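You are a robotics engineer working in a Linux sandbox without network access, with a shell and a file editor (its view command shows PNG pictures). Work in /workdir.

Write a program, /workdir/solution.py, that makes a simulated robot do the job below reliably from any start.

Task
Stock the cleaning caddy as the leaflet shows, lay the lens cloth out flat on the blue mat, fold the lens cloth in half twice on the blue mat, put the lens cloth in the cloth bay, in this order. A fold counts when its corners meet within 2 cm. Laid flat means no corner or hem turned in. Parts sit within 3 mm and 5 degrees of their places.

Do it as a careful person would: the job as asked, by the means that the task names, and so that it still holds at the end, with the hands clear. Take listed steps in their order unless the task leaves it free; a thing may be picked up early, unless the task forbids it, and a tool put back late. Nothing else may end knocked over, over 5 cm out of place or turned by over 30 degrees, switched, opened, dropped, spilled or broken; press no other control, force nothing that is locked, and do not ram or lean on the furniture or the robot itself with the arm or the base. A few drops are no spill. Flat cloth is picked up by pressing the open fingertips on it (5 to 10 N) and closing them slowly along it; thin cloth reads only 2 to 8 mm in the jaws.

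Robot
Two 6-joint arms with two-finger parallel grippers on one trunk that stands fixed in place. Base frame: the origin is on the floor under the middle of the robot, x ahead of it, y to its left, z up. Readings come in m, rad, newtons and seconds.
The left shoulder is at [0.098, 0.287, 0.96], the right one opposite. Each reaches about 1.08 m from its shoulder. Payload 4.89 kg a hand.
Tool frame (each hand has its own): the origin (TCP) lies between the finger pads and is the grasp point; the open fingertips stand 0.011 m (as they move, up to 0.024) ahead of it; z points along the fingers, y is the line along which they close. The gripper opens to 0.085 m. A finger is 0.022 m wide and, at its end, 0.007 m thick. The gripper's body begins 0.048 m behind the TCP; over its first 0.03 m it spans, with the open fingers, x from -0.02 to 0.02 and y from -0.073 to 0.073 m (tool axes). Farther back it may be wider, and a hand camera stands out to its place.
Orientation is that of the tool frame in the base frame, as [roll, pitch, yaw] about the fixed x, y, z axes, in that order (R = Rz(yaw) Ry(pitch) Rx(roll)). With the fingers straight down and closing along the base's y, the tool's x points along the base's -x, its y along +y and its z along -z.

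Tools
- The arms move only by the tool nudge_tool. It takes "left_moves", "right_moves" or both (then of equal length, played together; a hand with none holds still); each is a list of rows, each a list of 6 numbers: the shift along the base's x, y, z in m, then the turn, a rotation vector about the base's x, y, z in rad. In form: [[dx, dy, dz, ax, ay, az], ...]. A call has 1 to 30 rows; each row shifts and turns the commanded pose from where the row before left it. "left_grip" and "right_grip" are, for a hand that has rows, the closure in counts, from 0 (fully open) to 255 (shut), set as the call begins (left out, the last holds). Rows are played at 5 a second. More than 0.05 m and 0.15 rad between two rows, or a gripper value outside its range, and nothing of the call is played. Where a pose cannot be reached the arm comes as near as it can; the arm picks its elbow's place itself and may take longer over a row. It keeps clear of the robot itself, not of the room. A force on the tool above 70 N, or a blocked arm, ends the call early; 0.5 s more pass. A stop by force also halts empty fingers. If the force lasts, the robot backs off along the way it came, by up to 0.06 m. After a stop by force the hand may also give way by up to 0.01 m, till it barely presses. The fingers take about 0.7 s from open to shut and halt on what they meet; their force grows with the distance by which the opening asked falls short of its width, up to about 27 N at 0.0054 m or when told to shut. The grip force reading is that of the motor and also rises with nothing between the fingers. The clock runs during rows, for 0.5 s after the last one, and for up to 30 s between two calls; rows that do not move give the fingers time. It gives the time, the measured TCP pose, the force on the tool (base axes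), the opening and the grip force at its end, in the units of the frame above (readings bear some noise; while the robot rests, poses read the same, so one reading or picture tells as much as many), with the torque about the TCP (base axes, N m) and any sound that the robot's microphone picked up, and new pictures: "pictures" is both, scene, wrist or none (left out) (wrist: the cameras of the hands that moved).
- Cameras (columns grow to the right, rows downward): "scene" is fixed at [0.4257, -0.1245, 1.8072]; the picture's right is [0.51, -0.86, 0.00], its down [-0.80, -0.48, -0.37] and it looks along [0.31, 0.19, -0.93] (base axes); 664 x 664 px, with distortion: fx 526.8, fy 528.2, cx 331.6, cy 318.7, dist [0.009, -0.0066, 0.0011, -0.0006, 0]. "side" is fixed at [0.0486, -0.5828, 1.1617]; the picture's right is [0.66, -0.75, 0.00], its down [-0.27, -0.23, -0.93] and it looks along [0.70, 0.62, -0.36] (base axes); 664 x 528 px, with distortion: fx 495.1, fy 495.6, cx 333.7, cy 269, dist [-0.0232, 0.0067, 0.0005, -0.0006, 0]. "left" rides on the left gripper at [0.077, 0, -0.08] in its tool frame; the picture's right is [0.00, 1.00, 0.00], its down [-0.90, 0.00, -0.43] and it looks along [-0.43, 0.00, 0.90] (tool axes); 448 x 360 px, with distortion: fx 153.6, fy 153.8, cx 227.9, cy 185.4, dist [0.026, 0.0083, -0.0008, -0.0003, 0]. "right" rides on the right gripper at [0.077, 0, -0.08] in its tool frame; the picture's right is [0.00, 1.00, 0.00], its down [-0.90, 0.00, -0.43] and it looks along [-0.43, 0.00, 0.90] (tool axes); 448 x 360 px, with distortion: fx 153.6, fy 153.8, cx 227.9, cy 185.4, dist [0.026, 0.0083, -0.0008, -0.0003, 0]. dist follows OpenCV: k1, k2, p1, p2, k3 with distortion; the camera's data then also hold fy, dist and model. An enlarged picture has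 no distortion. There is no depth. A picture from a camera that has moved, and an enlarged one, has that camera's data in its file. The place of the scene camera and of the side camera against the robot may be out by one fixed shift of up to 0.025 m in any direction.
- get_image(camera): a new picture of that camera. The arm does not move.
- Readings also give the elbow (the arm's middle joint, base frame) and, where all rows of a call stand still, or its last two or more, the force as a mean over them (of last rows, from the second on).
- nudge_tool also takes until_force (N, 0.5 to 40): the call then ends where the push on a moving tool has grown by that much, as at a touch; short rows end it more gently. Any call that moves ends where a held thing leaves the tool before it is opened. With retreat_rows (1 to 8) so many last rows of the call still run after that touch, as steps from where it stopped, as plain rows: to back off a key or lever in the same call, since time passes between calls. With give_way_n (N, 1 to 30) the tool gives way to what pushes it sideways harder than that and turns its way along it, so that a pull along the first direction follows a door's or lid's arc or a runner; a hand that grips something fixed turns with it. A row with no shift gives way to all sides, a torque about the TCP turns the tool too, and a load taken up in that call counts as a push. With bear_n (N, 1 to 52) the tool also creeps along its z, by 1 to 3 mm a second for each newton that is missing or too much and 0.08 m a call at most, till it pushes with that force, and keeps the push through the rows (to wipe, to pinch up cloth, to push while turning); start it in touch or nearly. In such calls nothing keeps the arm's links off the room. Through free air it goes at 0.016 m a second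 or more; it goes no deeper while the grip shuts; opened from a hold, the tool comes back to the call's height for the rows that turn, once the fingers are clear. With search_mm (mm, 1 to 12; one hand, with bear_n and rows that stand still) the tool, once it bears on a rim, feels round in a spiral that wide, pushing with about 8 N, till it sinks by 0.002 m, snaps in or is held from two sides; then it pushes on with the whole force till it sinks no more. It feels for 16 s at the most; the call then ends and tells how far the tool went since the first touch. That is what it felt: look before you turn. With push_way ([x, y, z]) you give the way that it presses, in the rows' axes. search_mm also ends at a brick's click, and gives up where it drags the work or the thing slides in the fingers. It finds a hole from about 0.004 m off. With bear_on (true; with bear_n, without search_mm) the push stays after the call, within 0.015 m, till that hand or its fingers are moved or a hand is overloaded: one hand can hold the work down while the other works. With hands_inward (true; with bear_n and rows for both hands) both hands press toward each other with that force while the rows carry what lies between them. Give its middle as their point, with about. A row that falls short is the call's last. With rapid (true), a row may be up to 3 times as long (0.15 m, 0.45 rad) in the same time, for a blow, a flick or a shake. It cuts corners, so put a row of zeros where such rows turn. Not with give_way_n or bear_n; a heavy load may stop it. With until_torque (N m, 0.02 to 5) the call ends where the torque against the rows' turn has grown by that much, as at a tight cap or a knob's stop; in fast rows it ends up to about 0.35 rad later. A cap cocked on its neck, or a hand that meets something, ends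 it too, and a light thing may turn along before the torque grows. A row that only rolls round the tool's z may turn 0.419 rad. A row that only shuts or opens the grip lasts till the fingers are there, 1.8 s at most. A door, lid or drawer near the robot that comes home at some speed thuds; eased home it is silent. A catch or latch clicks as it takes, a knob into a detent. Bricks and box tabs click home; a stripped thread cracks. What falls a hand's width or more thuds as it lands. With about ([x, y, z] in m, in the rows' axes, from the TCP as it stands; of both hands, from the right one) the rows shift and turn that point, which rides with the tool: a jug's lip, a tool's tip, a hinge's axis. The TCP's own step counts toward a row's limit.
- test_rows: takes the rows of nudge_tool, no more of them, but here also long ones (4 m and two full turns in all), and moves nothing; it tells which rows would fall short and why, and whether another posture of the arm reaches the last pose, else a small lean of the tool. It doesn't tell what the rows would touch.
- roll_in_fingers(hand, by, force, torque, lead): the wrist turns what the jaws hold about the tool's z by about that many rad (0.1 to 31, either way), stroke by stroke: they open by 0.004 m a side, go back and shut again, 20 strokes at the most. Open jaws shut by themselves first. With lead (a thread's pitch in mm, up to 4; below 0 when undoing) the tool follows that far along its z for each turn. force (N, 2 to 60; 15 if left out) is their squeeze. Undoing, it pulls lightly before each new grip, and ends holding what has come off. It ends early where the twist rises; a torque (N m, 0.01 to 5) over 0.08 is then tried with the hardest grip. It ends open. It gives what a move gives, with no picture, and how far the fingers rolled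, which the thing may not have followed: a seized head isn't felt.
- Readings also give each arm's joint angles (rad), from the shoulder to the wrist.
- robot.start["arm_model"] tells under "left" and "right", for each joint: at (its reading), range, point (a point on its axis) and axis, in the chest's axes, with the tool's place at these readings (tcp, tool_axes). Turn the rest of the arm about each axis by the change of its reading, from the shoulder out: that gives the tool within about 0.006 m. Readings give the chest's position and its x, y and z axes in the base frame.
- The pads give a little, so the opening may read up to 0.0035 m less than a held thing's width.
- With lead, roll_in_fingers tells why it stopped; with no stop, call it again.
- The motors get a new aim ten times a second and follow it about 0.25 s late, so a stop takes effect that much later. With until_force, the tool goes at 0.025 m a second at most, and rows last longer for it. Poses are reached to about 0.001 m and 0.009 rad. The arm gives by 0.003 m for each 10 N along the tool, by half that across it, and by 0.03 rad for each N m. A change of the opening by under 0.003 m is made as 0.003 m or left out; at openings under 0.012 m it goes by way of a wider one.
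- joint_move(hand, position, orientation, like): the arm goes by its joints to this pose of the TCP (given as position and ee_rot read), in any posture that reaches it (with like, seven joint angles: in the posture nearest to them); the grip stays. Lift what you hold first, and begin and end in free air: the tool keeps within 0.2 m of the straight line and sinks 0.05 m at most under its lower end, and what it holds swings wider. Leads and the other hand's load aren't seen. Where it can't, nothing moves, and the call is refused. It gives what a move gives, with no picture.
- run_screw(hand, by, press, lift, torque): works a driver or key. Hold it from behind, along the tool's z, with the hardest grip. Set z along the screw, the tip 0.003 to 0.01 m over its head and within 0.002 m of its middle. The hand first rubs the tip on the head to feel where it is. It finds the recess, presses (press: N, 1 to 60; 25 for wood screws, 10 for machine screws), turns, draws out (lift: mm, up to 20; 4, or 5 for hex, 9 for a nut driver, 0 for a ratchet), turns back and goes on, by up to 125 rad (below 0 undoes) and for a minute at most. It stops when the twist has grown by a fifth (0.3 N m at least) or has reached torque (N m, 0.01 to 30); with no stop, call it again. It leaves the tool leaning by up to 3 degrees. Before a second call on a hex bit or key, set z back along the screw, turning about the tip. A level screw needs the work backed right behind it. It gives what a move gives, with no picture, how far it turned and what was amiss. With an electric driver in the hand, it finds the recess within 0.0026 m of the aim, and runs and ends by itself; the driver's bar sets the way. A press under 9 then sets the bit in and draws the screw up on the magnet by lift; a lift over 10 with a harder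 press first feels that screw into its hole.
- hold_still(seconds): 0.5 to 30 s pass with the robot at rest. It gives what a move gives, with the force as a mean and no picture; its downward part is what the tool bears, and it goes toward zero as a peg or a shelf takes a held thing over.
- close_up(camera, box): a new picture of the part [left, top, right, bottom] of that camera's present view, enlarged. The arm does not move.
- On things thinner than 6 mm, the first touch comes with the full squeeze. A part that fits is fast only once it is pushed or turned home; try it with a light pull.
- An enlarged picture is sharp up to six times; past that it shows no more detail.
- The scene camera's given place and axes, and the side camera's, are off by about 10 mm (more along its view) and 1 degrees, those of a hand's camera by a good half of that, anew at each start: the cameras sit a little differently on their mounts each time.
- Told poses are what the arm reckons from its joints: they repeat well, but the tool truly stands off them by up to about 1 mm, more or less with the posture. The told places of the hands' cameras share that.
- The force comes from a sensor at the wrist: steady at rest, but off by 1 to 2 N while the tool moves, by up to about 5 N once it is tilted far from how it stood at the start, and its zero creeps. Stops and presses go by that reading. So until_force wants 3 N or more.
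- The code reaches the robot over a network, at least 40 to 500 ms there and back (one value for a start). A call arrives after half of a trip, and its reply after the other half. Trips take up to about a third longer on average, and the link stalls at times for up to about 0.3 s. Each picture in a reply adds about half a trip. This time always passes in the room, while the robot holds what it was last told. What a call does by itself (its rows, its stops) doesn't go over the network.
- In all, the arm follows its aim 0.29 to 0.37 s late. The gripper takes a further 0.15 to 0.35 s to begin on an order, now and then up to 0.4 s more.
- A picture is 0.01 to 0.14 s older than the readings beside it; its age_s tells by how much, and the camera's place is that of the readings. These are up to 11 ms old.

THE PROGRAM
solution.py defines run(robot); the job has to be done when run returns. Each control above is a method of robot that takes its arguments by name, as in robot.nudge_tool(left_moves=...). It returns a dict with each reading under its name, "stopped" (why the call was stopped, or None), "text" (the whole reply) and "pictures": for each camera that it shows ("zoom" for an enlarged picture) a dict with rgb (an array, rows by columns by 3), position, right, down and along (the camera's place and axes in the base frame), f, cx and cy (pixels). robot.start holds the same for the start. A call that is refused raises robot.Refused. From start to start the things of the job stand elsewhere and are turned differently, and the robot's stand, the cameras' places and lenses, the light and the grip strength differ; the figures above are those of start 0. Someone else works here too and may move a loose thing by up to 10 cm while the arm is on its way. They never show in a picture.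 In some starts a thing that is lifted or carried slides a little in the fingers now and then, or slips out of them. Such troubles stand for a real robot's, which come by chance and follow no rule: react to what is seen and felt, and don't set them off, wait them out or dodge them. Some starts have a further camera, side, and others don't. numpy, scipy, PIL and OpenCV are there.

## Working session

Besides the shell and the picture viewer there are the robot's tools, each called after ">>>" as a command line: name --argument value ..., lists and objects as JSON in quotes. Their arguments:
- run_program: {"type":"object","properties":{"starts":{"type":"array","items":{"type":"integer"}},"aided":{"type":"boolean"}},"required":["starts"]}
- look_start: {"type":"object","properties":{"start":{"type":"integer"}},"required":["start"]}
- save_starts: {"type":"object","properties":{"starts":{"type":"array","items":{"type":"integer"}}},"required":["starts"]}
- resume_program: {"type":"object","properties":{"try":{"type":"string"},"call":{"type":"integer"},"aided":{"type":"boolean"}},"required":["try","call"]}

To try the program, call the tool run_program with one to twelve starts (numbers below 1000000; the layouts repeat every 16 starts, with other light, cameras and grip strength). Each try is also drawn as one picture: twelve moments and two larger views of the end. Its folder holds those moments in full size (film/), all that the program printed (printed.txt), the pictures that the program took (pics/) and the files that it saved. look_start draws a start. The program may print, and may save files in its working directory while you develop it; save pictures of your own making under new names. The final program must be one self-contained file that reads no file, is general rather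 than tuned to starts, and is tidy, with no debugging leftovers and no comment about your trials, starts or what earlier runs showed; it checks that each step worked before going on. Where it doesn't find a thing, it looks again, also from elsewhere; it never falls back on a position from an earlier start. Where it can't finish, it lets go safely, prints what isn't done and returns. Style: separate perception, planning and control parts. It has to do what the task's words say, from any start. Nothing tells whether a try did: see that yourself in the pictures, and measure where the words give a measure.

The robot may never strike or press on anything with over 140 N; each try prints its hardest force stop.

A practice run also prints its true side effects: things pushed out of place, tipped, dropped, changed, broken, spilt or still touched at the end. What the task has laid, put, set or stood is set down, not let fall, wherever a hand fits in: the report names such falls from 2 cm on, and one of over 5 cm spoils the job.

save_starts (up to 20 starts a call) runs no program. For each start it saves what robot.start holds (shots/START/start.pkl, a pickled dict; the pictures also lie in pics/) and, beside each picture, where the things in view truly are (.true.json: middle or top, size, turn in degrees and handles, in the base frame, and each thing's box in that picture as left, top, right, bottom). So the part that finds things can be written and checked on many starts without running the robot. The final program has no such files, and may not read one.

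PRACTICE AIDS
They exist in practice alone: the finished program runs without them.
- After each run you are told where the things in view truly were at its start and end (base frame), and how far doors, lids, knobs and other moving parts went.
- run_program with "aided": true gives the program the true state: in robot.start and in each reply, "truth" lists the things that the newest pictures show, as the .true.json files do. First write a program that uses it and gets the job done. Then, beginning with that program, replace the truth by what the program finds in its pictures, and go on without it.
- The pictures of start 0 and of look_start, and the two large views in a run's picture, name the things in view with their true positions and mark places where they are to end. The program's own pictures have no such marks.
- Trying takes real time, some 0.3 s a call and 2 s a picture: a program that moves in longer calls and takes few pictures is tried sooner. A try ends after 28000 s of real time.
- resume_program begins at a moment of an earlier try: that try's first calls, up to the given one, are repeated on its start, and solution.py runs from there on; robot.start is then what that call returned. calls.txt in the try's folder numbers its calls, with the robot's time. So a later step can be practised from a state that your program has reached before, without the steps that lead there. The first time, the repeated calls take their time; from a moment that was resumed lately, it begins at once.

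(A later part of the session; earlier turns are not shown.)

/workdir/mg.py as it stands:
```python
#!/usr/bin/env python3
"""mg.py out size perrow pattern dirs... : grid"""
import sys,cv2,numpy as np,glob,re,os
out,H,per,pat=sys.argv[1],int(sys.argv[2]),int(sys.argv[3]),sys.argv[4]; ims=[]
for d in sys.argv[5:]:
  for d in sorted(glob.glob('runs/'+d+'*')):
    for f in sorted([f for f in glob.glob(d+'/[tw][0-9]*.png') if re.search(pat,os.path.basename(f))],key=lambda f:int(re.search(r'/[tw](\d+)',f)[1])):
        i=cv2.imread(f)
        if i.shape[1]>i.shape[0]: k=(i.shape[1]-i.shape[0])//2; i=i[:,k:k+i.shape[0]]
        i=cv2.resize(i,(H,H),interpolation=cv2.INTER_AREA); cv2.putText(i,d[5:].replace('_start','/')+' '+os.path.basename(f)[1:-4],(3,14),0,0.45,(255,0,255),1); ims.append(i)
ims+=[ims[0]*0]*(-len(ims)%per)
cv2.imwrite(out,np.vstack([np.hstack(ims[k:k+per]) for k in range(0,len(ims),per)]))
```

>>> run_program --starts '[48,50,51,53,54,55,56,57,58,59,60,61]' --aided true

```text
start 48: the program ran to its end; ended at 432 s after 222 calls; force stops 0; side effects: cc cleaner on the floor; cc rinse on the floor; cc blower on the floor; cc swabs on the floor; cc cloth is still touched; cc blower was dropped, not set down; picture: runs/049_start48/film.png
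truly, at the start (base frame, m): cleaning caddy middle [0.836, -0.302, 0.756], turned -15.0 degrees; lens cleaner bottle middle [0.793, 0.251, 0.786], turned 87.0 degrees; rinse bottle middle [0.762, 0.351, 0.786], turned 49.0 degrees; air blower middle [0.713, 0.224, 0.801], turned 127.0 degrees; swab tube middle [0.655, 0.355, 0.782], turned 132.0 degrees; lens brush middle [0.679, 0.547, 0.787], turned -170.0 degrees; loupe middle [0.779, 0.509, 0.767], turned 140.0 degrees; lens tissue pack middle [0.764, 0.445, 0.776], turned -10.0 degrees; lens cloth middle [0.885, 0.273, 0.747], its own corners [[0.877, 0.367, 0.756], [0.86, 0.147, 0.743], [0.894, 0.311, 0.744], [0.891, 0.218, 0.756]], 35% lying open; blue mat top [0.818, -0.025, 0.742], turned -90.0 degrees; cloth bay top [0.819, -0.365, 0.745], turned -15.0 degrees
truly, at the end (base frame, m): cleaning caddy middle [0.777, -0.406, 0.755], turned -90.0 degrees; lens cleaner bottle middle [0.49, -0.107, 0.018], turned 6.0 degrees; rinse bottle middle [0.544, 0.797, 0.018], turned -168.0 degrees; air blower middle [0.592, 0.444, 0.024], turned 145.0 degrees; swab tube middle [0.288, 0.555, 0.015], turned 160.0 degrees; lens brush middle [0.679, 0.547, 0.787], turned -170.0 degrees; loupe middle [0.779, 0.509, 0.767], turned 140.0 degrees; lens tissue pack middle [0.764, 0.445, 0.776], turned -10.0 degrees; lens cloth middle [0.807, -0.018, 0.746], its own corners [[0.95, 0.146, 0.75], [0.942, -0.149, 0.743], [0.673, -0.167, 0.743], [0.689, 0.108, 0.743]], 88% lying open; blue mat top [0.818, -0.025, 0.742], turned -90.0 degrees; cloth bay top [0.711, -0.407, 0.744], turned -90.0 degrees; leaflet middle [1.154, -0.06, 0.873], turned -94.0 degrees

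start 50: the program ran to its end; ended at 399 s after 223 calls; force stops 0; side effects: cc cleaner on the floor; cc rinse on the floor; cc swabs on the floor; cc loupe on the floor; cc tissue on the floor; picture: runs/049_start50/film.png
truly, at the start (base frame, m): cleaning caddy middle [0.825, -0.462, 0.755], turned 7.0 degrees; lens cleaner bottle middle [0.737, 0.232, 0.786], turned -125.0 degrees; rinse bottle middle [0.705, 0.131, 0.787], turned -165.0 degrees; air blower middle [0.877, 0.423, 0.801], turned 94.0 degrees; swab tube middle [0.677, 0.19, 0.782], turned 110.0 degrees; lens brush middle [0.914, 0.489, 0.787], turned 180.0 degrees; loupe middle [0.718, 0.394, 0.767], turned -62.0 degrees; lens tissue pack middle [0.818, 0.272, 0.776], turned 48.0 degrees; lens cloth middle [0.956, 0.259, 0.747], its own corners [[0.944, 0.351, 0.756], [0.939, 0.133, 0.741], [0.964, 0.297, 0.744], [0.966, 0.204, 0.757]], 35% lying open; blue mat top [0.868, -0.075, 0.742], turned -90.0 degrees; cloth bay top [0.834, -0.528, 0.744], turned 7.0 degrees
truly, at the end (base frame, m): cleaning caddy middle [0.823, -0.239, 0.757], turned -89.0 degrees; lens cleaner bottle middle [0.542, 0.337, 0.018], turned -4.0 degrees; rinse bottle middle [0.469, 0.126, 0.018], turned 170.0 degrees; air blower middle [0.877, 0.423, 0.801], turned 94.0 degrees; swab tube middle [0.501, -0.105, 0.015], turned 179.0 degrees; lens brush middle [0.914, 0.489, 0.787], turned 180.0 degrees; loupe middle [0.48, 0.444, 0.027], turned -50.0 degrees; lens tissue pack middle [0.451, 0.354, 0.011], turned 79.0 degrees; lens cloth middle [0.755, -0.237, 0.757], its own corners [[0.818, -0.306, 0.776], [0.819, -0.296, 0.747], [0.822, -0.3, 0.747], [0.824, -0.301, 0.762]], 25% lying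 open; blue mat top [0.868, -0.075, 0.742], turned -90.0 degrees; cloth bay top [0.757, -0.24, 0.746], turned -89.0 degrees

start 51: the program ran to its end; ended at 433 s after 206 calls; force stops 0; side effects: cc cleaner on the floor; cc rinse on the floor; cc blower on the floor; cc swabs on the floor; cc brush on the floor; cc loupe on the floor; picture: runs/049_start51/film.png
truly, at the start (base frame, m): cleaning caddy middle [0.934, -0.315, 0.757], turned 166.0 degrees; lens cleaner bottle middle [0.828, 0.141, 0.786], turned -151.0 degrees; rinse bottle middle [0.694, 0.27, 0.786], turned 1.0 degrees; air blower middle [0.764, 0.269, 0.801], turned -110.0 degrees; swab tube middle [0.788, 0.378, 0.782], turned 87.0 degrees; lens brush middle [0.679, 0.149, 0.787], turned 100.0 degrees; loupe middle [0.702, 0.395, 0.767], turned -155.0 degrees; lens tissue pack middle [0.75, 0.144, 0.776], turned 6.0 degrees; lens cloth middle [0.969, 0.25, 0.747], its own corners [[0.96, 0.342, 0.756], [0.947, 0.125, 0.742], [0.979, 0.288, 0.744], [0.977, 0.195, 0.757]], 35% lying open; blue mat top [0.868, -0.125, 0.742], turned -90.0 degrees; cloth bay top [0.95, -0.251, 0.747], turned 166.0 degrees
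truly, at the end (base frame, m): cleaning caddy middle [0.828, -0.505, 0.755], turned -90.0 degrees; lens cleaner bottle middle [0.605, -0.064, 0.018], turned -166.0 degrees; rinse bottle middle [0.48, 0.32, 0.046], turned 5.0 degrees; air blower middle [0.424, 0.077, 0.024], turned 161.0 degrees; swab tube middle [0.454, 0.372, 0.015], turned 154.0 degrees; lens brush middle [0.51, -0.187, 0.012], turned -176.0 degrees; loupe middle [0.456, 0.682, 0.021], turned -171.0 degrees; lens tissue pack middle [0.791, 0.213, 0.036], turned 4.0 degrees; lens cloth middle [0.785, -0.281, 1.02], its own corners [[0.833, -0.251, 0.94], [0.748, -0.337, 0.85], [0.788, -0.261, 0.955], [0.794, -0.237, 1.181]], 19% lying open; blue mat top [0.868, -0.125, 0.742], turned -90.0 degrees; cloth bay top [0.762, -0.505, 0.744], turned -90.0 degrees

start 53: the program ran to its end; ended at 396 s after 237 calls; force stops 1, the hardest at 70 N; side effects: cc cleaner on the floor; cc rinse on the floor; cc blower on the floor; cc swabs on the floor; cc brush on the floor; cc tissue on the floor; picture: runs/049_start53/film.png
truly, at the start (base frame, m): cleaning caddy middle [0.792, -0.235, 0.757], turned 150.0 degrees; lens cleaner bottle middle [0.787, 0.214, 0.786], turned 135.0 degrees; rinse bottle middle [0.674, 0.153, 0.786], turned -128.0 degrees; air blower middle [0.704, 0.36, 0.801], turned 109.0 degrees; swab tube middle [0.721, 0.241, 0.782], turned -17.0 degrees; lens brush middle [0.623, 0.247, 0.787], turned -171.0 degrees; loupe middle [0.835, 0.475, 0.767], turned 164.0 degrees; lens tissue pack middle [0.782, 0.373, 0.776], turned 177.0 degrees; lens cloth middle [0.906, 0.259, 0.747], its own corners [[0.894, 0.351, 0.756], [0.889, 0.133, 0.741], [0.914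, 0.297, 0.744], [0.916, 0.204, 0.757]], 35% lying open; blue mat top [0.818, -0.075, 0.742], turned -90.0 degrees; cloth bay top [0.825, -0.177, 0.747], turned 150.0 degrees
truly, at the end (base frame, m): cleaning caddy middle [0.773, -0.24, 0.757], turned -90.0 degrees; lens cleaner bottle middle [0.424, 0.251, 0.018], turned 103.0 degrees; rinse bottle middle [0.611, 0.263, 0.018], turned -54.0 degrees; air blower middle [-0.552, 0.752, 0.024], turned 30.0 degrees; swab tube middle [0.311, 0.392, 0.015], turned 46.0 degrees; lens brush middle [0.504, -0.17, 0.012], turned -177.0 degrees; loupe middle [0.835, 0.475, 0.767], turned 164.0 degrees; lens tissue pack middle [0.478, 0.612, 0.011], turned -178.0 degrees; lens cloth middle [0.705, -0.243, 0.759], its own corners [[0.773, -0.298, 0.789], [0.769, -0.302, 0.747], [0.765, -0.293, 0.77], [0.771, -0.302, 0.785]], 23% lying open; blue mat top [0.818, -0.075, 0.742], turned -90.0 degrees; cloth bay top [0.707, -0.24, 0.746], turned -90.0 degrees

start 54: the program ran to its end; ended at 344 s after 210 calls; force stops 0; side effects: cc cleaner on the floor; cc rinse on the floor; cc blower on the floor; cc swabs on the floor; cc brush on the floor; cc loupe on the floor; picture: runs/049_start54/film.png
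truly, at the start (base frame, m): cleaning caddy middle [0.843, -0.274, 0.756], turned -172.0 degrees; lens cleaner bottle middle [0.772, 0.504, 0.786], turned 102.0 degrees; rinse bottle middle [0.64, 0.395, 0.786], turned 120.0 degrees; air blower middle [0.745, 0.399, 0.801], turned -9.0 degrees; swab tube middle [0.64, 0.33, 0.782], turned -84.0 degrees; lens brush middle [0.651, 0.464, 0.787], turned 94.0 degrees; loupe middle [0.705, 0.258, 0.767], turned -180.0 degrees; lens tissue pack middle [0.627, 0.246, 0.776], turned 33.0 degrees; lens cloth middle [0.907, 0.359, 0.747], its own corners [[0.894, 0.451, 0.756], [0.889, 0.233, 0.741], [0.914, 0.397, 0.744], [0.916, 0.304, 0.757]], 35% lying open; blue mat top [0.818, 0.025, 0.742], turned -90.0 degrees; cloth bay top [0.834, -0.209, 0.746], turned -172.0 degrees
truly, at the end (base frame, m): cleaning caddy middle [0.773, -0.233, 0.756], turned -89.0 degrees; lens cleaner bottle middle [0.414, 0.296, 0.018], turned -8.0 degrees; rinse bottle middle [0.428, 0.557, 0.018], turned -11.0 degrees; air blower middle [0.387, 0.369, 0.024], turned 138.0 degrees; swab tube middle [1.155, 0.521, 0.015], turned 18.0 degrees; lens brush middle [1.119, 0.482, 0.012], turned -4.0 degrees; loupe middle [0.363, 0.406, 0.021], turned 99.0 degrees; lens tissue pack middle [0.511, 0.221, 0.011], turned 30.0 degrees; lens cloth middle [0.712, -0.236, 0.759], its own corners [[0.781, -0.3, 0.768], [0.777, -0.277, 0.746], [0.768, -0.312, 0.749], [0.778, -0.299, 0.765]], 23% lying open; blue mat top [0.818, 0.025, 0.742], turned -90.0 degrees; cloth bay top [0.707, -0.233, 0.745], turned -89.0 degrees

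start 55: the program ran to its end; ended at 431 s after 199 calls; force stops 0; side effects: cc cleaner on the floor; cc rinse on the floor; cc blower on the floor; cc swabs on the floor; cc brush on the floor; cc tissue on the floor; picture: runs/049_start55/film.png
truly, at the start (base frame, m): cleaning caddy middle [0.915, -0.357, 0.757], turned 169.0 degrees; lens cleaner bottle middle [0.714, 0.214, 0.786], turned 21.0 degrees; rinse bottle middle [0.835, 0.273, 0.786], turned -78.0 degrees; air blower middle [0.77, 0.35, 0.801], turned 89.0 degrees; swab tube middle [0.784, 0.2, 0.782], turned -33.0 degrees; lens brush middle [0.663, 0.001, 0.787], turned 158.0 degrees; loupe middle [0.761, 0.423, 0.767], turned 106.0 degrees; lens tissue pack middle [0.781, 0.121, 0.776], turned 124.0 degrees; lens cloth middle [0.956, 0.209, 0.747], its own corners [[0.944, 0.301, 0.756], [0.939, 0.083, 0.741], [0.964, 0.247, 0.744], [0.966, 0.154, 0.757]], 35% lying open; blue mat top [0.868, -0.125, 0.742], turned -90.0 degrees; cloth bay top [0.928, -0.292, 0.746], turned 169.0 degrees
truly, at the end (base frame, m): cleaning caddy middle [0.829, -0.505, 0.755], turned -90.0 degrees; lens cleaner bottle middle [-0.323, 0.764, 0.018], turned -167.0 degrees; rinse bottle middle [0.86, 1.642, 0.018], turned -119.0 degrees; air blower middle [0.734, -0.008, 0.024], turned 32.0 degrees; swab tube middle [0.473, 0.542, 0.015], turned 5.0 degrees; lens brush middle [1.304, 0.234, 0.012], turned 178.0 degrees; loupe middle [0.761, 0.423, 0.767], turned 106.0 degrees; lens tissue pack middle [0.481, 0.172, 0.036], turned 114.0 degrees; lens cloth middle [0.876, -0.154, 0.748], its own corners [[1.006, 0.016, 0.748], [0.965, -0.263, 0.749], [0.754, -0.305, 0.743], [0.731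, -0.021, 0.743]], 84% lying open; blue mat top [0.868, -0.125, 0.742], turned -90.0 degrees; cloth bay top [0.763, -0.505, 0.744], turned -90.0 degrees; leaflet middle [1.19, -0.051, 0.873], turned -94.0 degrees

start 56: the program ran to its end; ended at 371 s after 215 calls; force stops 0; side effects: cc rinse on the floor; cc blower on the floor; cc swabs on the floor; cc brush on the floor; cc tissue on the floor; picture: runs/049_start56/film.png
truly, at the start (base frame, m): cleaning caddy middle [0.825, -0.312, 0.757], turned 54.0 degrees; lens cleaner bottle middle [0.688, 0.447, 0.786], turned -2.0 degrees; rinse bottle middle [0.701, 0.134, 0.786], turned -79.0 degrees; air blower middle [0.873, 0.402, 0.801], turned 1.0 degrees; swab tube middle [0.78, 0.204, 0.782], turned -33.0 degrees; lens brush middle [0.675, 0.184, 0.787], turned 79.0 degrees; loupe middle [0.78, 0.476, 0.767], turned -174.0 degrees; lens tissue pack middle [0.653, 0.286, 0.776], turned 173.0 degrees; lens cloth middle [0.906, 0.26, 0.747], its own corners [[0.894, 0.352, 0.756], [0.889, 0.134, 0.741], [0.914, 0.298, 0.744], [0.916, 0.205, 0.757]], 35% lying open; blue mat top [0.818, -0.075, 0.742], turned -90.0 degrees; cloth bay top [0.878, -0.35, 0.745], turned 54.0 degrees
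truly, at the end (base frame, m): cleaning caddy middle [0.773, -0.244, 0.757], turned -91.0 degrees; lens cleaner bottle middle [0.688, 0.447, 0.786], turned -2.0 degrees; rinse bottle middle [0.485, 0.334, 0.018], turned -1.0 degrees; air blower middle [0.491, 0.033, 0.024], turned -5.0 degrees; swab tube middle [0.528, -0.028, 0.015], turned 7.0 degrees; lens brush middle [0.72, -0.02, 0.012], turned 43.0 degrees; loupe middle [0.78, 0.476, 0.767], turned -174.0 degrees; lens tissue pack middle [0.935, 0.282, 0.028], turned 173.0 degrees; lens cloth middle [0.706, -0.24, 0.758], its own corners [[0.768, -0.31, 0.777], [0.766, -0.293, 0.747], [0.773, -0.306, 0.749], [0.77, -0.308, 0.773]], 24% lying open; blue mat top [0.818, -0.075, 0.742], turned -90.0 degrees; cloth bay top [0.707, -0.244, 0.746], turned -91.0 degrees

start 57: the program ran to its end; ended at 361 s after 223 calls; force stops 1, the hardest at 70 N; side effects: cc cleaner on the floor; cc rinse on the floor; cc blower on the floor; cc swabs on the floor; cc brush on the floor; cc loupe on the floor; picture: runs/049_start57/film.png
truly, at the start (base frame, m): cleaning caddy middle [0.832, -0.338, 0.756], turned 79.0 degrees; lens cleaner bottle middle [0.714, 0.154, 0.786], turned -172.0 degrees; rinse bottle middle [0.656, 0.18, 0.786], turned 99.0 degrees; air blower middle [0.704, 0.375, 0.801], turned 114.0 degrees; swab tube middle [0.796, 0.314, 0.782], turned -21.0 degrees; lens brush middle [0.729, 0.278, 0.787], turned -1.0 degrees; loupe middle [0.65, 0.258, 0.767], turned -124.0 degrees; lens tissue pack middle [0.787, 0.182, 0.776], turned -29.0 degrees; lens cloth middle [0.958, 0.311, 0.747], its own corners [[0.923, 0.397, 0.756], [0.971, 0.184, 0.743], [0.956, 0.35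, 0.744], [0.98, 0.26, 0.757]], 35% lying open; blue mat top [0.818, -0.075, 0.742], turned -90.0 degrees; cloth bay top [0.897, -0.35, 0.745], turned 79.0 degrees
truly, at the end (base frame, m): cleaning caddy middle [0.774, -0.228, 0.757], turned -90.0 degrees; lens cleaner bottle middle [0.458, 0.362, 0.018], turned -171.0 degrees; rinse bottle middle [0.472, -0.072, 0.018], turned -179.0 degrees; air blower middle [0.369, 0.014, 0.024], turned 161.0 degrees; swab tube middle [0.875, 0.298, 0.015], turned -71.0 degrees; lens brush middle [0.672, 0.353, 0.012], turned -75.0 degrees; loupe middle [0.537, 0.127, 0.021], turned 177.0 degrees; lens tissue pack middle [0.459, 0.045, 0.011], turned -4.0 degrees; lens cloth middle [0.717, -0.224, 0.759], its own corners [[0.778, -0.294, 0.761], [0.781, -0.266, 0.747], [0.783, -0.286, 0.748], [0.785, -0.279, 0.75]], 23% lying open; blue mat top [0.818, -0.075, 0.742], turned -90.0 degrees; cloth bay top [0.708, -0.228, 0.746], turned -90.0 degrees

start 58: the program ran to its end; ended at 261 s after 155 calls; force stops 0; side effects: cc cleaner on the floor; cc rinse on the floor; cc swabs on the floor; cc brush on the floor; cc loupe on the floor; cc tissue on the floor; picture: runs/049_start58/film.png
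truly, at the start (base frame, m): cleaning caddy middle [0.829, -0.33, 0.756], turned -132.0 degrees; lens cleaner bottle middle [0.659, 0.292, 0.786], turned 146.0 degrees; rinse bottle middle [0.747, 0.395, 0.786], turned -138.0 degrees; air blower middle [0.805, 0.504, 0.801], turned 58.0 degrees; swab tube middle [0.629, 0.368, 0.782], turned -30.0 degrees; lens brush middle [0.763, 0.211, 0.787], turned 160.0 degrees; loupe middle [0.741, 0.322, 0.767], turned 39.0 degrees; lens tissue pack middle [0.661, 0.442, 0.776], turned -64.0 degrees; lens cloth middle [0.887, 0.283, 0.747], its own corners [[0.872, 0.374, 0.756], [0.872, 0.155, 0.747], [0.894, 0.321, 0.744], [0.897, 0.229, 0.756]], 35% lying open; blue mat top [0.818, -0.025, 0.742], turned -90.0 degrees; cloth bay top [0.78, -0.285, 0.746], turned -132.0 degrees
truly, at the end (base frame, m): cleaning caddy middle [0.776, -0.407, 0.755], turned -90.0 degrees; lens cleaner bottle middle [0.441, 0.286, 0.018], turned 170.0 degrees; rinse bottle middle [0.481, 0.446, 0.046], turned -148.0 degrees; air blower middle [0.805, 0.504, 0.801], turned 58.0 degrees; swab tube middle [0.468, 0.669, 0.015], turned 2.0 degrees; lens brush middle [0.769, 0.178, 0.012], turned -105.0 degrees; loupe middle [0.552, 1.397, 0.021], turned -4.0 degrees; lens tissue pack middle [0.245, 0.926, 0.028], turned 119.0 degrees; lens cloth middle [0.871, -0.076, 0.75], its own corners [[0.967, -0.182, 0.744], [0.946, 0.109, 0.753], [0.965, -0.167, 0.756], [0.718, -0.161, 0.757]], 45% lying open; blue mat top [0.818, -0.025, 0.742], turned -90.0 degrees; cloth bay top [0.71, -0.407, 0.744], turned -90.0 degrees

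start 59: the program ran to its end; ended at 432 s after 210 calls; force stops 0; side effects: cc cleaner on the floor; cc rinse on the floor; cc swabs on the floor; cc brush on the floor; cc tissue on the floor; picture: runs/049_start59/film.png
truly, at the start (base frame, m): cleaning caddy middle [0.821, -0.416, 0.756], turned -20.0 degrees; lens cleaner bottle middle [0.805, 0.165, 0.786], turned 84.0 degrees; rinse bottle middle [0.823, 0.291, 0.786], turned -26.0 degrees; air blower middle [0.854, 0.445, 0.801], turned -102.0 degrees; swab tube middle [0.762, 0.232, 0.782], turned 131.0 degrees; lens brush middle [0.698, 0.152, 0.787], turned -72.0 degrees; loupe middle [0.755, 0.44, 0.767], turned -32.0 degrees; lens tissue pack middle [0.749, 0.308, 0.776], turned -3.0 degrees; lens cloth middle [0.956, 0.259, 0.747], its own corners [[0.944, 0.351, 0.756], [0.939, 0.133, 0.741], [0.964, 0.297, 0.744], [0.966, 0.204, 0.757]], 35% lying open; blue mat top [0.868, -0.075, 0.742], turned -90.0 degrees; cloth bay top [0.798, -0.478, 0.745], turned -20.0 degrees
truly, at the end (base frame, m): cleaning caddy middle [0.828, -0.454, 0.755], turned -90.0 degrees; lens cleaner bottle middle [0.477, 0.134, 0.018], turned -4.0 degrees; rinse bottle middle [0.491, 0.405, 0.018], turned -8.0 degrees; air blower middle [0.854, 0.445, 0.801], turned -102.0 degrees; swab tube middle [0.525, 0.315, 0.015], turned 126.0 degrees; lens brush middle [0.405, 0.206, 0.012], turned -93.0 degrees; loupe middle [0.755, 0.44, 0.767], turned -32.0 degrees; lens tissue pack middle [1.066, 0.33, 0.028], turned 177.0 degrees; lens cloth middle [0.868, -0.059, 0.745], its own corners [[0.717, -0.204, 0.743], [0.996, -0.188, 0.76], [1.001, 0.094, 0.747], [0.713, 0.071, 0.75]], 94% lying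 open; blue mat top [0.868, -0.075, 0.742], turned -90.0 degrees; cloth bay top [0.762, -0.455, 0.744], turned -90.0 degrees

start 60: the program ran to its end; ended at 435 s after 226 calls; force stops 0; side effects: cc cleaner on the floor; cc rinse on the floor; cc blower on the floor; cc swabs on the floor; cc brush on the floor; cc tissue on the floor; picture: runs/049_start60/film.png
truly, at the start (base frame, m): cleaning caddy middle [0.827, -0.33, 0.756], turned 19.0 degrees; lens cleaner bottle middle [0.735, 0.273, 0.786], turned 102.0 degrees; rinse bottle middle [0.644, 0.27, 0.786], turned -166.0 degrees; air blower middle [0.669, 0.445, 0.801], turned 72.0 degrees; swab tube middle [0.622, 0.335, 0.782], turned 141.0 degrees; lens brush middle [0.695, 0.374, 0.787], turned -179.0 degrees; loupe middle [0.676, 0.564, 0.767], turned 49.0 degrees; lens tissue pack middle [0.753, 0.347, 0.776], turned 173.0 degrees; lens cloth middle [0.907, 0.359, 0.747], its own corners [[0.894, 0.451, 0.756], [0.889, 0.233, 0.741], [0.914, 0.397, 0.744], [0.916, 0.304, 0.757]], 35% lying open; blue mat top [0.818, 0.025, 0.742], turned -90.0 degrees; cloth bay top [0.849, -0.392, 0.745], turned 19.0 degrees
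truly, at the end (base frame, m): cleaning caddy middle [0.777, -0.355, 0.755], turned -90.0 degrees; lens cleaner bottle middle [0.274, 0.138, 0.018], turned 120.0 degrees; rinse bottle middle [0.535, 0.348, 0.018], turned -45.0 degrees; air blower middle [0.424, 0.623, 0.024], turned 21.0 degrees; swab tube middle [0.492, 0.637, 0.015], turned 177.0 degrees; lens brush middle [-1.836, -0.634, 0.012], turned 28.0 degrees; loupe middle [0.676, 0.564, 0.767], turned 49.0 degrees; lens tissue pack middle [0.822, 0.274, 0.028], turned 161.0 degrees; lens cloth middle [0.998, 0.027, 0.937], its own corners [[0.958, -0.112, 1.036], [0.965, 0.16, 1.029], [0.974, 0.148, 0.784], [1.014, -0.113, 0.829]], 15% lying open; blue mat top [0.818, 0.025, 0.742], turned -90.0 degrees; cloth bay top [0.711, -0.355, 0.744], turned -90.0 degrees; leaflet middle [1.142, 0.103, 0.873], turned -94.0 degrees

start 61: the program ran to its end; ended at 431 s after 198 calls; force stops 0; side effects: cc cleaner on the floor; cc rinse on the floor; cc swabs on the floor; cc brush on the floor; cc tissue on the floor; picture: runs/049_start61/film.png
truly, at the start (base frame, m): cleaning caddy middle [0.843, -0.288, 0.757], turned -151.0 degrees; lens cleaner bottle middle [0.678, 0.263, 0.786], turned -14.0 degrees; rinse bottle middle [0.657, 0.201, 0.786], turned 150.0 degrees; air blower middle [0.857, 0.455, 0.801], turned 11.0 degrees; swab tube middle [0.782, 0.26, 0.782], turned -53.0 degrees; lens brush middle [0.817, 0.16, 0.787], turned -98.0 degrees; loupe middle [0.723, 0.409, 0.767], turned -57.0 degrees; lens tissue pack middle [0.736, 0.174, 0.776], turned 180.0 degrees; lens cloth middle [0.887, 0.239, 0.747], its own corners [[0.874, 0.336, 0.756], [0.871, 0.108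, 0.743], [0.895, 0.278, 0.744], [0.896, 0.183, 0.757]], 34% lying open; blue mat top [0.818, -0.075, 0.742], turned -90.0 degrees; cloth bay top [0.811, -0.23, 0.746], turned -151.0 degrees
truly, at the end (base frame, m): cleaning caddy middle [0.778, -0.455, 0.755], turned -90.0 degrees; lens cleaner bottle middle [0.623, 0.015, 0.018], turned 25.0 degrees; rinse bottle middle [0.621, 0.215, 0.018], turned 9.0 degrees; air blower middle [0.857, 0.455, 0.801], turned 11.0 degrees; swab tube middle [0.516, 0.259, 0.015], turned -145.0 degrees; lens brush middle [0.492, 0.103, 0.012], turned -174.0 degrees; loupe middle [0.723, 0.409, 0.767], turned -56.0 degrees; lens tissue pack middle [0.463, 0.224, 0.028], turned 108.0 degrees; lens cloth middle [0.81, -0.07, 0.744], its own corners [[0.961, 0.091, 0.745], [0.961, -0.211, 0.743], [0.664, -0.212, 0.743], [0.682, 0.074, 0.743]], 96% lying open; blue mat top [0.818, -0.075, 0.742], turned -90.0 degrees; cloth bay top [0.712, -0.455, 0.744], turned -90.0 degrees; leaflet middle [1.164, -0.178, 0.873], turned -95.0 degrees
```

```bash
cd /workdir; for n in 48 50 51 53 54 55; do echo "== $n"; grep -E '^GAP|VARIANT| r1 | x |overhang |seen drift|TROUB|taut|tail|stopped|corner left|beyond|RESULT|follow|span' runs/049_start$n/log.txt | cut -c1-190; done
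```

```text
== 48
VARIANT {}
[56 76] x spread 0.312 open 0.35 chords [0.241 0.181 0.074 0.247] size [0.225 0.247] flat False
   [92 153] stopped: stopped in row 6 (right hand): the held thing left the tool; the commanded pose is now the measured 
[100 172] x spread 0.411 open 0.46 chords [0.21  0.22  0.339 0.145] size [0.154 0.399] flat False
[112 199] x spread 0.405 open 0.45 chords [0.222 0.193 0.222 0.173] size [0.148 0.374] flat False
tail [ 0.713  -0.0902  0.7441] 0.36552552153021833
[128 232] x spread 0.381 open 0.45 chords [0.19  0.233 0.318 0.108] size [0.232 0.292] flat False
   [134 245] stopped: stopped in row 2 (right hand): the held thing left the tool; the commanded pose is now the measured 
[141 254] x spread 0.365 open 0.43 chords [0.108 0.179 0.231 0.322] size [0.199 0.328] flat False
taut 0.232 [0.0024, 0.002]
[158 293] r1 spread 0.707 open 0.76 chords [0.239 0.276 0.279 0.25 ] size [0.278 0.303] flat False
GAP r1   D-A (-253 -54  -5) C-B (-231 -33   0)
span [ 0.7252 -0.0888  0.7441] 1.75 0.226 True [array([-0.,  0.]), array([0., 0.])]
[176 331] r1 spread 0.732 open 0.79 chords [0.277 0.278 0.263 0.243] size [0.278 0.279] flat False
GAP r1   D-A (-236 -37   4) C-B (-280 -21   4)
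span [ 0.8153 -0.131   0.7441] 3.21 0.253 True [array([ 0., -0.]), array([-0.1315, -0.1507])]
[195 374] r1 spread 0.832 open 0.89 chords [0.275 0.298 0.283 0.269] size [0.285 0.31 ] flat False
GAP r1   D-A ( -6 301  -6) C-B (-22 256   3)
span [0.8137 0.0947 0.7441] 0.02 0.259 False [array([ 0.2735, -0.2638]), array([-0.0278, -0.0288])]
[198 376] r1 spread 0.832 open 0.89 chords [0.276 0.298 0.283 0.267] size [0.285 0.31 ] flat False
GAP r1   D-A ( -6 301  -6) C-B (-22 256   3)
span [0.8134 0.0946 0.7441] 0.02 0.259 True [array([ 0.2741, -0.2632]), array([-0.0277, -0.0289])]
[217 420] r1 spread 0.799 open 0.86 chords [0.274 0.287 0.26  0.27 ] size [0.287 0.294] flat False
GAP r1   D-A (-243 -50  -6) C-B (-268 -17   0)
span [0.8215 0.113  0.7441] 0.13 0.236 True [array([ 0.2227, -0.1697]), array([-0.0727, -0.0954])]
TROUBLE time
== 50
VARIANT {'kstage': (0.055, 0.03)}
[60 99] x spread 0.314 open 0.35 chords [0.244 0.178 0.075 0.248] size [0.225 0.248] flat False
taut 0.262 [0.0017, 0.0013]
[112 198] r1 spread 0.918 open 0.97 chords [0.276 0.286 0.296 0.286] size [0.294 0.317] flat True
GAP r1   D-A (-297 -17  -1) C-B (-270 -20   0)
span [ 0.7138 -0.0861  0.7448] 1.61 0.261 True [array([-0.,  0.]), array([0., 0.])]
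   seen drift -0.0113 miss -0.0048
GAP f1   D-A (  2   3  20) C-B ( -3   3   5)
   overhang [0.0118 0.0182]
   overhang far err [[0.0, -0.0, -2.0], [-6.0, -0.0, 4.0]] [0.0136 0.1325 0.    ]
GAP pull D-A ( -3   6   3) C-B ( -6   0   6)
GAP f2   rel B: C ( -1 -12  -2) D (  8   2   3) A (  2   0  13) zB 4 max xy 17 xyz 19
GAP f2   rel B: C ( -1 -12  -2) D (  8   2   3) A (  2   0  13) zB 4 max xy 17 xyz 19
beyond [0.4458 0.0255]
GAP f2   rel B: C ( -1 -12  -2) D (  8   2   3) A (  2   0  13) zB 4 max xy 17 xyz 19
   corner left behind 0.00 [ 7 -8 20] [ 6 -9  6] [  9 -17   1] [ 8 -9 10]
   corner left [ -8. -27.   0.]
GAP hang rel B: C (  5  -8  -5) D (  0  -1   4) A ( -4  -1  14) zB 207 max xy 11 xyz 22
GAP f2   rel B: C (  3  -4   0) D (  5  -5  15) A ( -1 -10  29) zB 5 max xy 10 xyz 31
beyond [-0.0074 -0.0172]
beyond [-0.0074 -0.0172]
RESULT True
== 51
VARIANT {'t3': 0.25}
[68 118] x spread 0.311 open 0.35 chords [0.06  0.231 0.247 0.202] size [0.224 0.247] flat False
   [110 204] stopped: stopped in row 28 (right hand): the held thing left the tool; the commanded pose is now the measured
follow stopped in row 28 (right hand): the held thing left the tool
[119 227] x spread 0.430 open 0.49 chords [0.139 0.358 0.208 0.142] size [0.153 0.395] flat False
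[131 255] x spread 0.399 open 0.45 chords [0.137 0.301 0.158 0.151] size [0.145 0.359] flat False
tail [ 0.8168 -0.169   0.744 ] 0.3451001145458532
[146 293] x spread 0.310 open 0.36 chords [0.2   0.118 0.264 0.249] size [0.135 0.379] flat False
tail [ 0.8808 -0.1993  0.744 ] 0.3843418655868511
[162 328] x spread 0.431 open 0.5 chords [0.266 0.149 0.102 0.362] size [0.186 0.371] flat False
taut 0.242 [0.0024, 0.0015]
[179 366] r1 spread 0.702 open 0.76 chords [0.238 0.259 0.263 0.232] size [0.265 0.283] flat False
GAP r1   D-A (-21 234   0) C-B ( 30 248  19)
span [ 0.7487 -0.1486  0.744 ] 1.66 0.208 True [array([-0.,  0.]), array([0., 0.])]
[197 410] x spread 0.697 open 0.76 chords [0.279 0.264 0.272 0.222] size [0.274 0.293] flat False
TROUBLE time
== 53
VARIANT {'km': 0.009}
[64 98] x spread 0.312 open 0.35 chords [0.244 0.178 0.075 0.248] size [0.225 0.247] flat False
taut 0.281 [0.0019, 0.0019]
[108 190] r1 spread 0.934 open 0.99 chords [0.296 0.29  0.292 0.294] size [0.302 0.313] flat True
GAP r1   D-A (-295   2  -7) C-B (-300  -2   0)
span [ 0.6688 -0.0741  0.7439] 1.55 0.268 True [array([0., 0.]), array([0., 0.])]
   seen drift -0.0146 miss -0.0081
   seen drift -0.0120 miss 0.0026
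GAP f1   D-A (  6  -6   0) C-B ( -8  21  21)
   overhang [0.0072 0.0106]
   overhang far err [[4.0, -7.0, -16.0], [-5.0, 3.0, 2.0]] [0.0065 0.1266 0.    ]
GAP pull D-A (  0  -3   1) C-B ( -9  10  18)
GAP f2   rel B: C ( -6   8  13) D ( -2   6  17) A ( -1   9  20) zB 1 max xy 10 xyz 22
GAP f2   rel B: C ( -6   8  13) D ( -2   6  17) A ( -1   9  20) zB 1 max xy 10 xyz 22
beyond [0.445  0.0358]
GAP f2   rel B: C ( -6   8  13) D ( -2   6  17) A ( -1   9  20) zB 1 max xy 10 xyz 22
   [195 336] stopped: stopped in row 2 (right hand): the force on the tool passed its limit at 70 N (the readings are from
   corner left behind 0.89 [-7  7 42] [ 34 -32 -24] [-1  0 14] [-4  3 32]
   [209 355] stopped: stopped in row 2 (right hand): the held thing left the tool; the commanded pose is now the measured 
   corner left behind 0.00 [ 1  3 51] [ 10 -11   1] [ 0 -1 28] [-1 -1 42]
   corner left [  0. -28.   0.]
GAP hang rel B: C (-17   5  23) D (-23   3  36) A (-25   6  47) zB 202 max xy 26 xyz 54
GAP f2   rel B: C ( -4   9  23) D (  2   0  38) A (  4   4  42) zB 5 max xy 11 xyz 42
beyond [-0.0033 -0.0247]
beyond [-0.0033 -0.0247]
RESULT True
== 54
VARIANT {'kd': {'left': 0.036, 'right': 0.038}, 'km': 0.004}
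[68 100] x spread 0.312 open 0.35 chords [0.039 0.23  0.249 0.226] size [0.225 0.247] flat False
taut 0.293 [0.0019, 0.0013]
[108 185] r1 spread 0.947 open 1.0 chords [0.299 0.286 0.294 0.294] size [0.304 0.313] flat True
GAP r1   D-A (-297  13  -3) C-B (-299   3  -5)
span [0.6692 0.034  0.7444] 1.52 0.271 True [array([0., 0.]), array([0., 0.])]
   seen drift -0.0108 miss -0.0043
GAP f1   D-A (  4   1   7) C-B ( -2  -6   1)
   overhang [0.0131 0.0164]
   overhang far err [[1.0, 2.0, -3.0], [-3.0, -8.0, -2.0]] [0.0105 0.1388 0.    ]
GAP pull D-A (  3   5  -1) C-B ( -4 -10   1)
GAP f2   rel B: C ( -6 -15   5) D ( -7  -5  11) A ( -5  -9  16) zB 5 max xy 16 xyz 19
GAP f2   rel B: C ( -6 -15   5) D ( -7  -5  11) A ( -5  -9  16) zB 5 max xy 16 xyz 19
beyond [0.3412 0.032 ]
GAP f2   rel B: C ( -6 -15   5) D ( -7  -5  11) A ( -5  -9  16) zB 5 max xy 16 xyz 19
   corner left behind 0.00 [ 14 -15  19] [ 11 -12   1] [ 12 -21  11] [  9 -14  19]
   corner left [  3. -23.   0.]
GAP hang rel B: C ( -7 -22  20) D (-13 -16  28) A ( -9 -17  29) zB 191 max xy 23 xyz 35
GAP f2   rel B: C ( -9 -35   3) D (  1 -22  19) A (  4 -23  22) zB 4 max xy 36 xyz 36
beyond [-0.0002 -0.0195]
beyond [-0.0002 -0.0195]
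RESULT True
== 55
   [12 18] stopped: stopped in row 3 (left hand): the held thing left the tool; the commanded pose is now the measured o
VARIANT {'rel3': 0.03, 'h3': 0.004}
[64 111] x spread 0.311 open 0.35 chords [0.243 0.18  0.073 0.247] size [0.224 0.247] flat False
   [116 240] stopped: stopped in row 15 (right hand): the held thing left the tool; the commanded pose is now the measured
taut 0.287 [0.0023, 0.0]
[125 261] x spread 0.388 open 0.45 chords [0.113 0.246 0.396 0.146] size [0.149 0.41 ] flat False
   [130 275] stopped: stopped in row 1 (left hand): the held thing left the tool; the commanded pose is now the measured o
[137 290] x spread 0.361 open 0.41 chords [0.138 0.299 0.21  0.173] size [0.136 0.374] flat False
tail [ 0.7564 -0.1955  0.7448] 0.37391730848258964
[153 327] x spread 0.364 open 0.45 chords [0.131 0.165 0.226 0.321] size [0.198 0.321] flat False
   [159 345] stopped: stopped in row 2 (right hand): the held thing left the tool; the commanded pose is now the measured 
[166 355] x spread 0.354 open 0.44 chords [0.126 0.149 0.223 0.322] size [0.188 0.323] flat False
taut 0.249 [0.0023, 0.0023]
[183 395] r1 spread 0.795 open 0.86 chords [0.246 0.283 0.289 0.286] size [0.295 0.304] flat False
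GAP r1   D-A (-288 -41  -7) C-B (-202 -50   0)
span [ 0.7598 -0.1691  0.7448] 1.70 0.262 True [array([-0.,  0.]), array([0., 0.])]
   [190 414] stopped: stopped in row 2 (right hand): the held thing left the tool; the commanded pose is now the measured 
[197 424] r1 spread 0.782 open 0.84 chords [0.241 0.287 0.276 0.28 ] size [0.277 0.308] flat False
GAP r1   D-A (-275 -37  -5) C-B (-211 -42  -6)
span [ 0.7622 -0.1616  0.7448] 1.69 0.256 True [array([-0.,  0.]), array([0., 0.])]
TROUBLE time
```

```bash
cd /workdir && for n in 56 57 58 59 60 61; do echo "== $n"; grep -E '^GAP|VARIANT| r1 | x |overhang |seen drift|TROUB|taut|tail|stopped|corner left|beyond|RESULT|follow|span' runs/049_start$n/log.txt | cut -c1-190; done; python3 mg.py v/a.png 190 10 '^t.*(f1|f2|r1|x).png' 049
```

```text
== 56
VARIANT {'kstage': (0.05,)}
[61 90] x spread 0.310 open 0.35 chords [0.242 0.18  0.074 0.248] size [0.224 0.246] flat False
taut 0.283 [0.0023, 0.0016]
[109 194] r1 spread 0.948 open 1.0 chords [0.298 0.29  0.3   0.294] size [0.301 0.318] flat True
GAP r1   D-A (-304   0   0) C-B (-299  -6  -4)
span [ 0.6657 -0.0756  0.7432] 1.57 0.269 True [array([-0.,  0.]), array([0., 0.])]
   seen drift -0.0102 miss -0.0037
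GAP f1   D-A (  4   0   1) C-B (  0   2   2)
   overhang [0.012  0.0177]
   overhang far err [[-3.0, -0.0, -2.0], [-5.0, -0.0, -0.0]] [0.0152 0.1312 0.    ]
GAP pull D-A ( -3   6   3) C-B ( -2   0   2)
GAP f2   rel B: C (  4  -9   0) D (  5   3  13) A (  0   0  17) zB 1 max xy 12 xyz 20
GAP f2   rel B: C (  4  -9   0) D (  5   3  13) A (  0   0  17) zB 1 max xy 12 xyz 20
beyond [0.4386 0.0548]
GAP f2   rel B: C (  4  -9   0) D (  5   3  13) A (  0   0  17) zB 1 max xy 12 xyz 20
   [183 316] stopped: stopped in row 2 (right hand): the held thing left the tool; the commanded pose is now the measured 
   corner left behind 0.00 [ 2 -3 34] [ 4 -4 -2] [  6 -12   5] [ 1 -3 27]
   corner left [-10. -25.   0.]
GAP hang rel B: C (  0  -9   7) D (-12  -3  26) A (-14  -3  34) zB 198 max xy 15 xyz 37
GAP f2   rel B: C (  7 -13   2) D (  4 -15  26) A (  2 -17  30) zB 5 max xy 17 xyz 35
beyond [-0.0086 -0.0182]
beyond [-0.0086 -0.0182]
RESULT True
== 57
   [14 17] stopped: stopped in row 5 (left hand): the force on the tool passed its limit at 70 N (the readings are from 
VARIANT {'kt': 0.15, 'rel3': 0.05}
[69 97] x spread 0.316 open 0.35 chords [0.04  0.231 0.25  0.227] size [0.226 0.249] flat False
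taut 0.284 [0.0023, 0.0013]
[121 207] r1 spread 0.925 open 0.98 chords [0.294 0.287 0.298 0.289] size [0.294 0.316] flat True
GAP r1   D-A (-302   0  -1) C-B (-295  -1  -1)
span [ 0.6689 -0.0691  0.7444] 1.60 0.265 True [array([-0.,  0.]), array([0., 0.])]
   seen drift -0.0073 miss -0.0008
GAP f1   D-A (  4  -5  -3) C-B (  1   5   2)
   overhang [0.0106 0.015 ]
   overhang far err [[-3.0, 0.0, -0.0], [-4.0, -1.0, -2.0]] [0.0065 0.14   0.    ]
GAP pull D-A (  2  -8   0) C-B (  1   1   2)
GAP f2   rel B: C (  4  -5   1) D (  3  -2  14) A (  8   4  12) zB 2 max xy 10 xyz 15
GAP f2   rel B: C (  4  -5   1) D (  3  -2  14) A (  8   4  12) zB 2 max xy 10 xyz 15
beyond [0.4481 0.0569]
GAP f2   rel B: C (  4  -5   1) D (  3  -2  14) A (  8   4  12) zB 2 max xy 10 xyz 15
   corner left behind 0.00 [10 -9 25] [ 8 -6 -2] [ 14 -16  11] [ 8 -9 21]
   corner left [ -9. -23.   0.]
GAP hang rel B: C (  4 -13   9) D ( -3  -8  24) A ( -2  -9  28) zB 197 max xy 14 xyz 29
GAP f2   rel B: C (  2 -20   1) D (  4 -13   3) A ( -3 -28  14) zB 5 max xy 28 xyz 31
beyond [-0.0138 -0.007 ]
RESULT True
== 58
VARIANT {'rec': 1}
[64 97] x spread 0.313 open 0.35 chords [0.057 0.23  0.246 0.207] size [0.225 0.247] flat False
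[77 127] x spread 0.255 open 0.3 chords [0.09  0.233 0.22  0.093] size [0.134 0.274] flat False
tail [0.7247 0.0103 0.7439] 0.2667607494052252
[92 165] x spread 0.455 open 0.5 chords [0.144 0.301 0.281 0.147] size [0.181 0.364] flat False
tail [ 0.7514 -0.0998  0.7439] 0.3746183147792179
[108 200] x spread 0.407 open 0.48 chords [0.266 0.234 0.038 0.331] size [0.267 0.268] flat False
taut 0.251 [0.0032, 0.0026]
[125 241] x spread 0.404 open 0.45 chords [0.253 0.286 0.346 0.022] size [0.257 0.287] flat False
[128 243] x spread 0.404 open 0.45 chords [0.254 0.286 0.347 0.021] size [0.257 0.286] flat False
[131 245] x spread 0.403 open 0.45 chords [0.254 0.286 0.347 0.021] size [0.257 0.286] flat False
[134 246] x spread 0.404 open 0.45 chords [0.253 0.286 0.347 0.022] size [0.257 0.286] flat False
[137 248] x spread 0.403 open 0.45 chords [0.254 0.286 0.347 0.021] size [0.257 0.286] flat False
[140 250] x spread 0.404 open 0.45 chords [0.254 0.286 0.347 0.021] size [0.257 0.286] flat False
[143 252] x spread 0.404 open 0.45 chords [0.253 0.286 0.347 0.022] size [0.257 0.286] flat False
[146 254] x spread 0.404 open 0.45 chords [0.253 0.286 0.347 0.022] size [0.257 0.286] flat False
[149 256] x spread 0.404 open 0.45 chords [0.254 0.286 0.347 0.022] size [0.257 0.286] flat False
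[152 258] x spread 0.404 open 0.45 chords [0.253 0.286 0.347 0.022] size [0.257 0.286] flat False
[155 260] x spread 0.404 open 0.45 chords [0.253 0.286 0.347 0.022] size [0.257 0.286] flat False
TROUBLE the lens cloth does not lie flat
== 59
VARIANT {'rec': 1}
[60 99] x spread 0.312 open 0.35 chords [0.037 0.229 0.247 0.23 ] size [0.225 0.247] flat False
[73 128] x spread 0.333 open 0.36 chords [0.15  0.309 0.042 0.242] size [0.131 0.338] flat False
tail [ 0.8108 -0.0669  0.745 ] 0.2928873950650742
[88 162] x spread 0.361 open 0.4 chords [0.119 0.271 0.28  0.13 ] size [0.147 0.352] flat False
tail [ 0.8015 -0.1262  0.745 ] 0.35081320524124915
[104 197] x spread 0.287 open 0.36 chords [0.277 0.164 0.228 0.116] size [0.166 0.304] flat False
taut 0.196 [0.0016, 0.002]
[121 237] x spread 0.476 open 0.53 chords [0.289 0.248 0.278 0.115] size [0.252 0.291] flat False
[134 260] x spread 0.475 open 0.52 chords [0.291 0.247 0.267 0.123] size [0.252 0.292] flat False
[146 291] x spread 0.354 open 0.4 chords [0.241 0.078 0.275 0.18 ] size [0.181 0.29 ] flat False
tail [ 0.8674 -0.0646  0.745 ] 0.2973865578465389
[161 322] x spread 0.366 open 0.41 chords [0.21  0.22  0.31  0.093] size [0.13  0.391] flat False
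tail [ 0.7451 -0.1434  0.745 ] 0.3729777770248289
[177 356] x spread 0.409 open 0.48 chords [0.263 0.222 0.315 0.052] size [0.175 0.361] flat False
taut 0.208 [0.0024, 0.0016]
[194 392] r1 spread 0.793 open 0.86 chords [0.285 0.224 0.263 0.281] size [0.286 0.287] flat False
GAP r1   D-A ( 23 281   9) C-B ( 20 239  -9)
span [ 0.739  -0.0731  0.745 ] 1.50 0.257 True [array([0., 0.]), array([0., 0.])]
TROUBLE time
== 60
VARIANT {'rec': 1}
[64 89] x spread 0.312 open 0.35 chords [0.044 0.228 0.247 0.223] size [0.226 0.246] flat False
[77 120] x spread 0.261 open 0.29 chords [0.125 0.256 0.095 0.184] size [0.126 0.263] flat False
tail [0.6971 0.0937 0.7434] 0.23773942894275676
[92 152] x spread 0.407 open 0.45 chords [0.158 0.303 0.305 0.1  ] size [0.177 0.355] flat False
tail [ 0.6892 -0.0384  0.7434] 0.36900062635743147
[108 186] x spread 0.419 open 0.49 chords [0.286 0.255 0.068 0.306] size [0.258 0.288] flat False
taut 0.244 [0.0024, 0.0024]
[125 221] r1 spread 0.799 open 0.85 chords [0.267 0.258 0.282 0.277] size [0.283 0.284] flat False
GAP r1   D-A (  1 -270  -1) C-B (-18 -261  -7)
span [0.7043 0.0372 0.7434] 1.57 0.253 True [array([-0.,  0.]), array([0., 0.])]
[143 258] r1 spread 0.824 open 0.87 chords [0.267 0.261 0.293 0.291] size [0.293 0.3  ] flat False
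GAP r1   D-A ( 30 -271  -3) C-B (-13 -297   0)
span [0.8045 0.1479 0.7434] 0.03 0.267 True [array([ 0.0877, -0.0819]), array([0., 0.])]
[161 293] r1 spread 0.873 open 0.93 chords [0.275 0.278 0.289 0.28 ] size [0.296 0.298] flat False
GAP r1   D-A (276  21  -1) C-B (292   6  -8)
span [0.812  0.158  0.7434] 0.01 0.265 True [array([ 0.114 , -0.1123]), array([0., 0.])]
[180 337] r1 spread 0.801 open 0.86 chords [0.281 0.272 0.268 0.277] size [0.282 0.289] flat False
GAP r1   D-A (-31 269   5) C-B ( -9 280   2)
span [0.8011 0.1563 0.7434] 0.04 0.244 True [array([0., 0.]), array([0., 0.])]
[198 374] r1 spread 0.835 open 0.9 chords [0.271 0.296 0.273 0.258] size [0.28 0.3 ] flat False
GAP r1   D-A (-273 -54  16) C-B (-271   0   0)
span [0.8148 0.1624 0.7434] 0.15 0.249 True [array([ 0.0481, -0.0358]), array([0., 0.])]
[216 411] r1 spread 0.798 open 0.87 chords [0.248 0.282 0.279 0.272] size [0.283 0.301] flat False
GAP r1   D-A ( 12 -268   7) C-B (-33 -286   0)
span [0.8071 0.1379 0.7434] -0.09 0.255 True [array([ 0.0896, -0.1076]), array([ 0., -0.])]
TROUBLE time
== 61
VARIANT {'again': 1}
[60 99] x spread 0.304 open 0.35 chords [0.237 0.182 0.074 0.246] size [0.226 0.242] flat False
taut 0.292 [0.0024, 0.0008]
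[116 242] x spread 0.310 open 0.36 chords [0.116 0.207 0.327 0.138] size [0.144 0.329] flat False
[128 269] x spread 0.364 open 0.42 chords [0.164 0.302 0.143 0.156] size [0.156 0.302] flat False
tail [ 0.823  -0.0636  0.7444] 0.29773467429901795
[143 302] x spread 0.333 open 0.4 chords [0.132 0.134 0.255 0.302] size [0.134 0.36 ] flat False
tail [ 0.7582 -0.1558  0.7444] 0.3800257597953965
[159 335] x spread 0.337 open 0.44 chords [0.256 0.168 0.077 0.264] size [0.185 0.273] flat False
taut 0.259 [0.0024, 0.0016]
[176 379] r1 spread 0.897 open 0.95 chords [0.298 0.28  0.283 0.296] size [0.299 0.314] flat False
GAP r1   D-A (-281  21  -9) C-B (-301   9   1)
span [ 0.674  -0.0579  0.7444] 1.48 0.272 True [array([0., 0.]), array([0., 0.])]
[194 420] r1 spread 0.897 open 0.96 chords [0.292 0.297 0.279 0.285] size [0.295 0.308] flat False
GAP r1   D-A (-279 -17  -2) C-B (-297  -1   0)
span [ 0.813  -0.1994  0.7444] 3.16 0.268 True [array([ 0., -0.]), array([-0.0557, -0.0575])]
TROUBLE time
```

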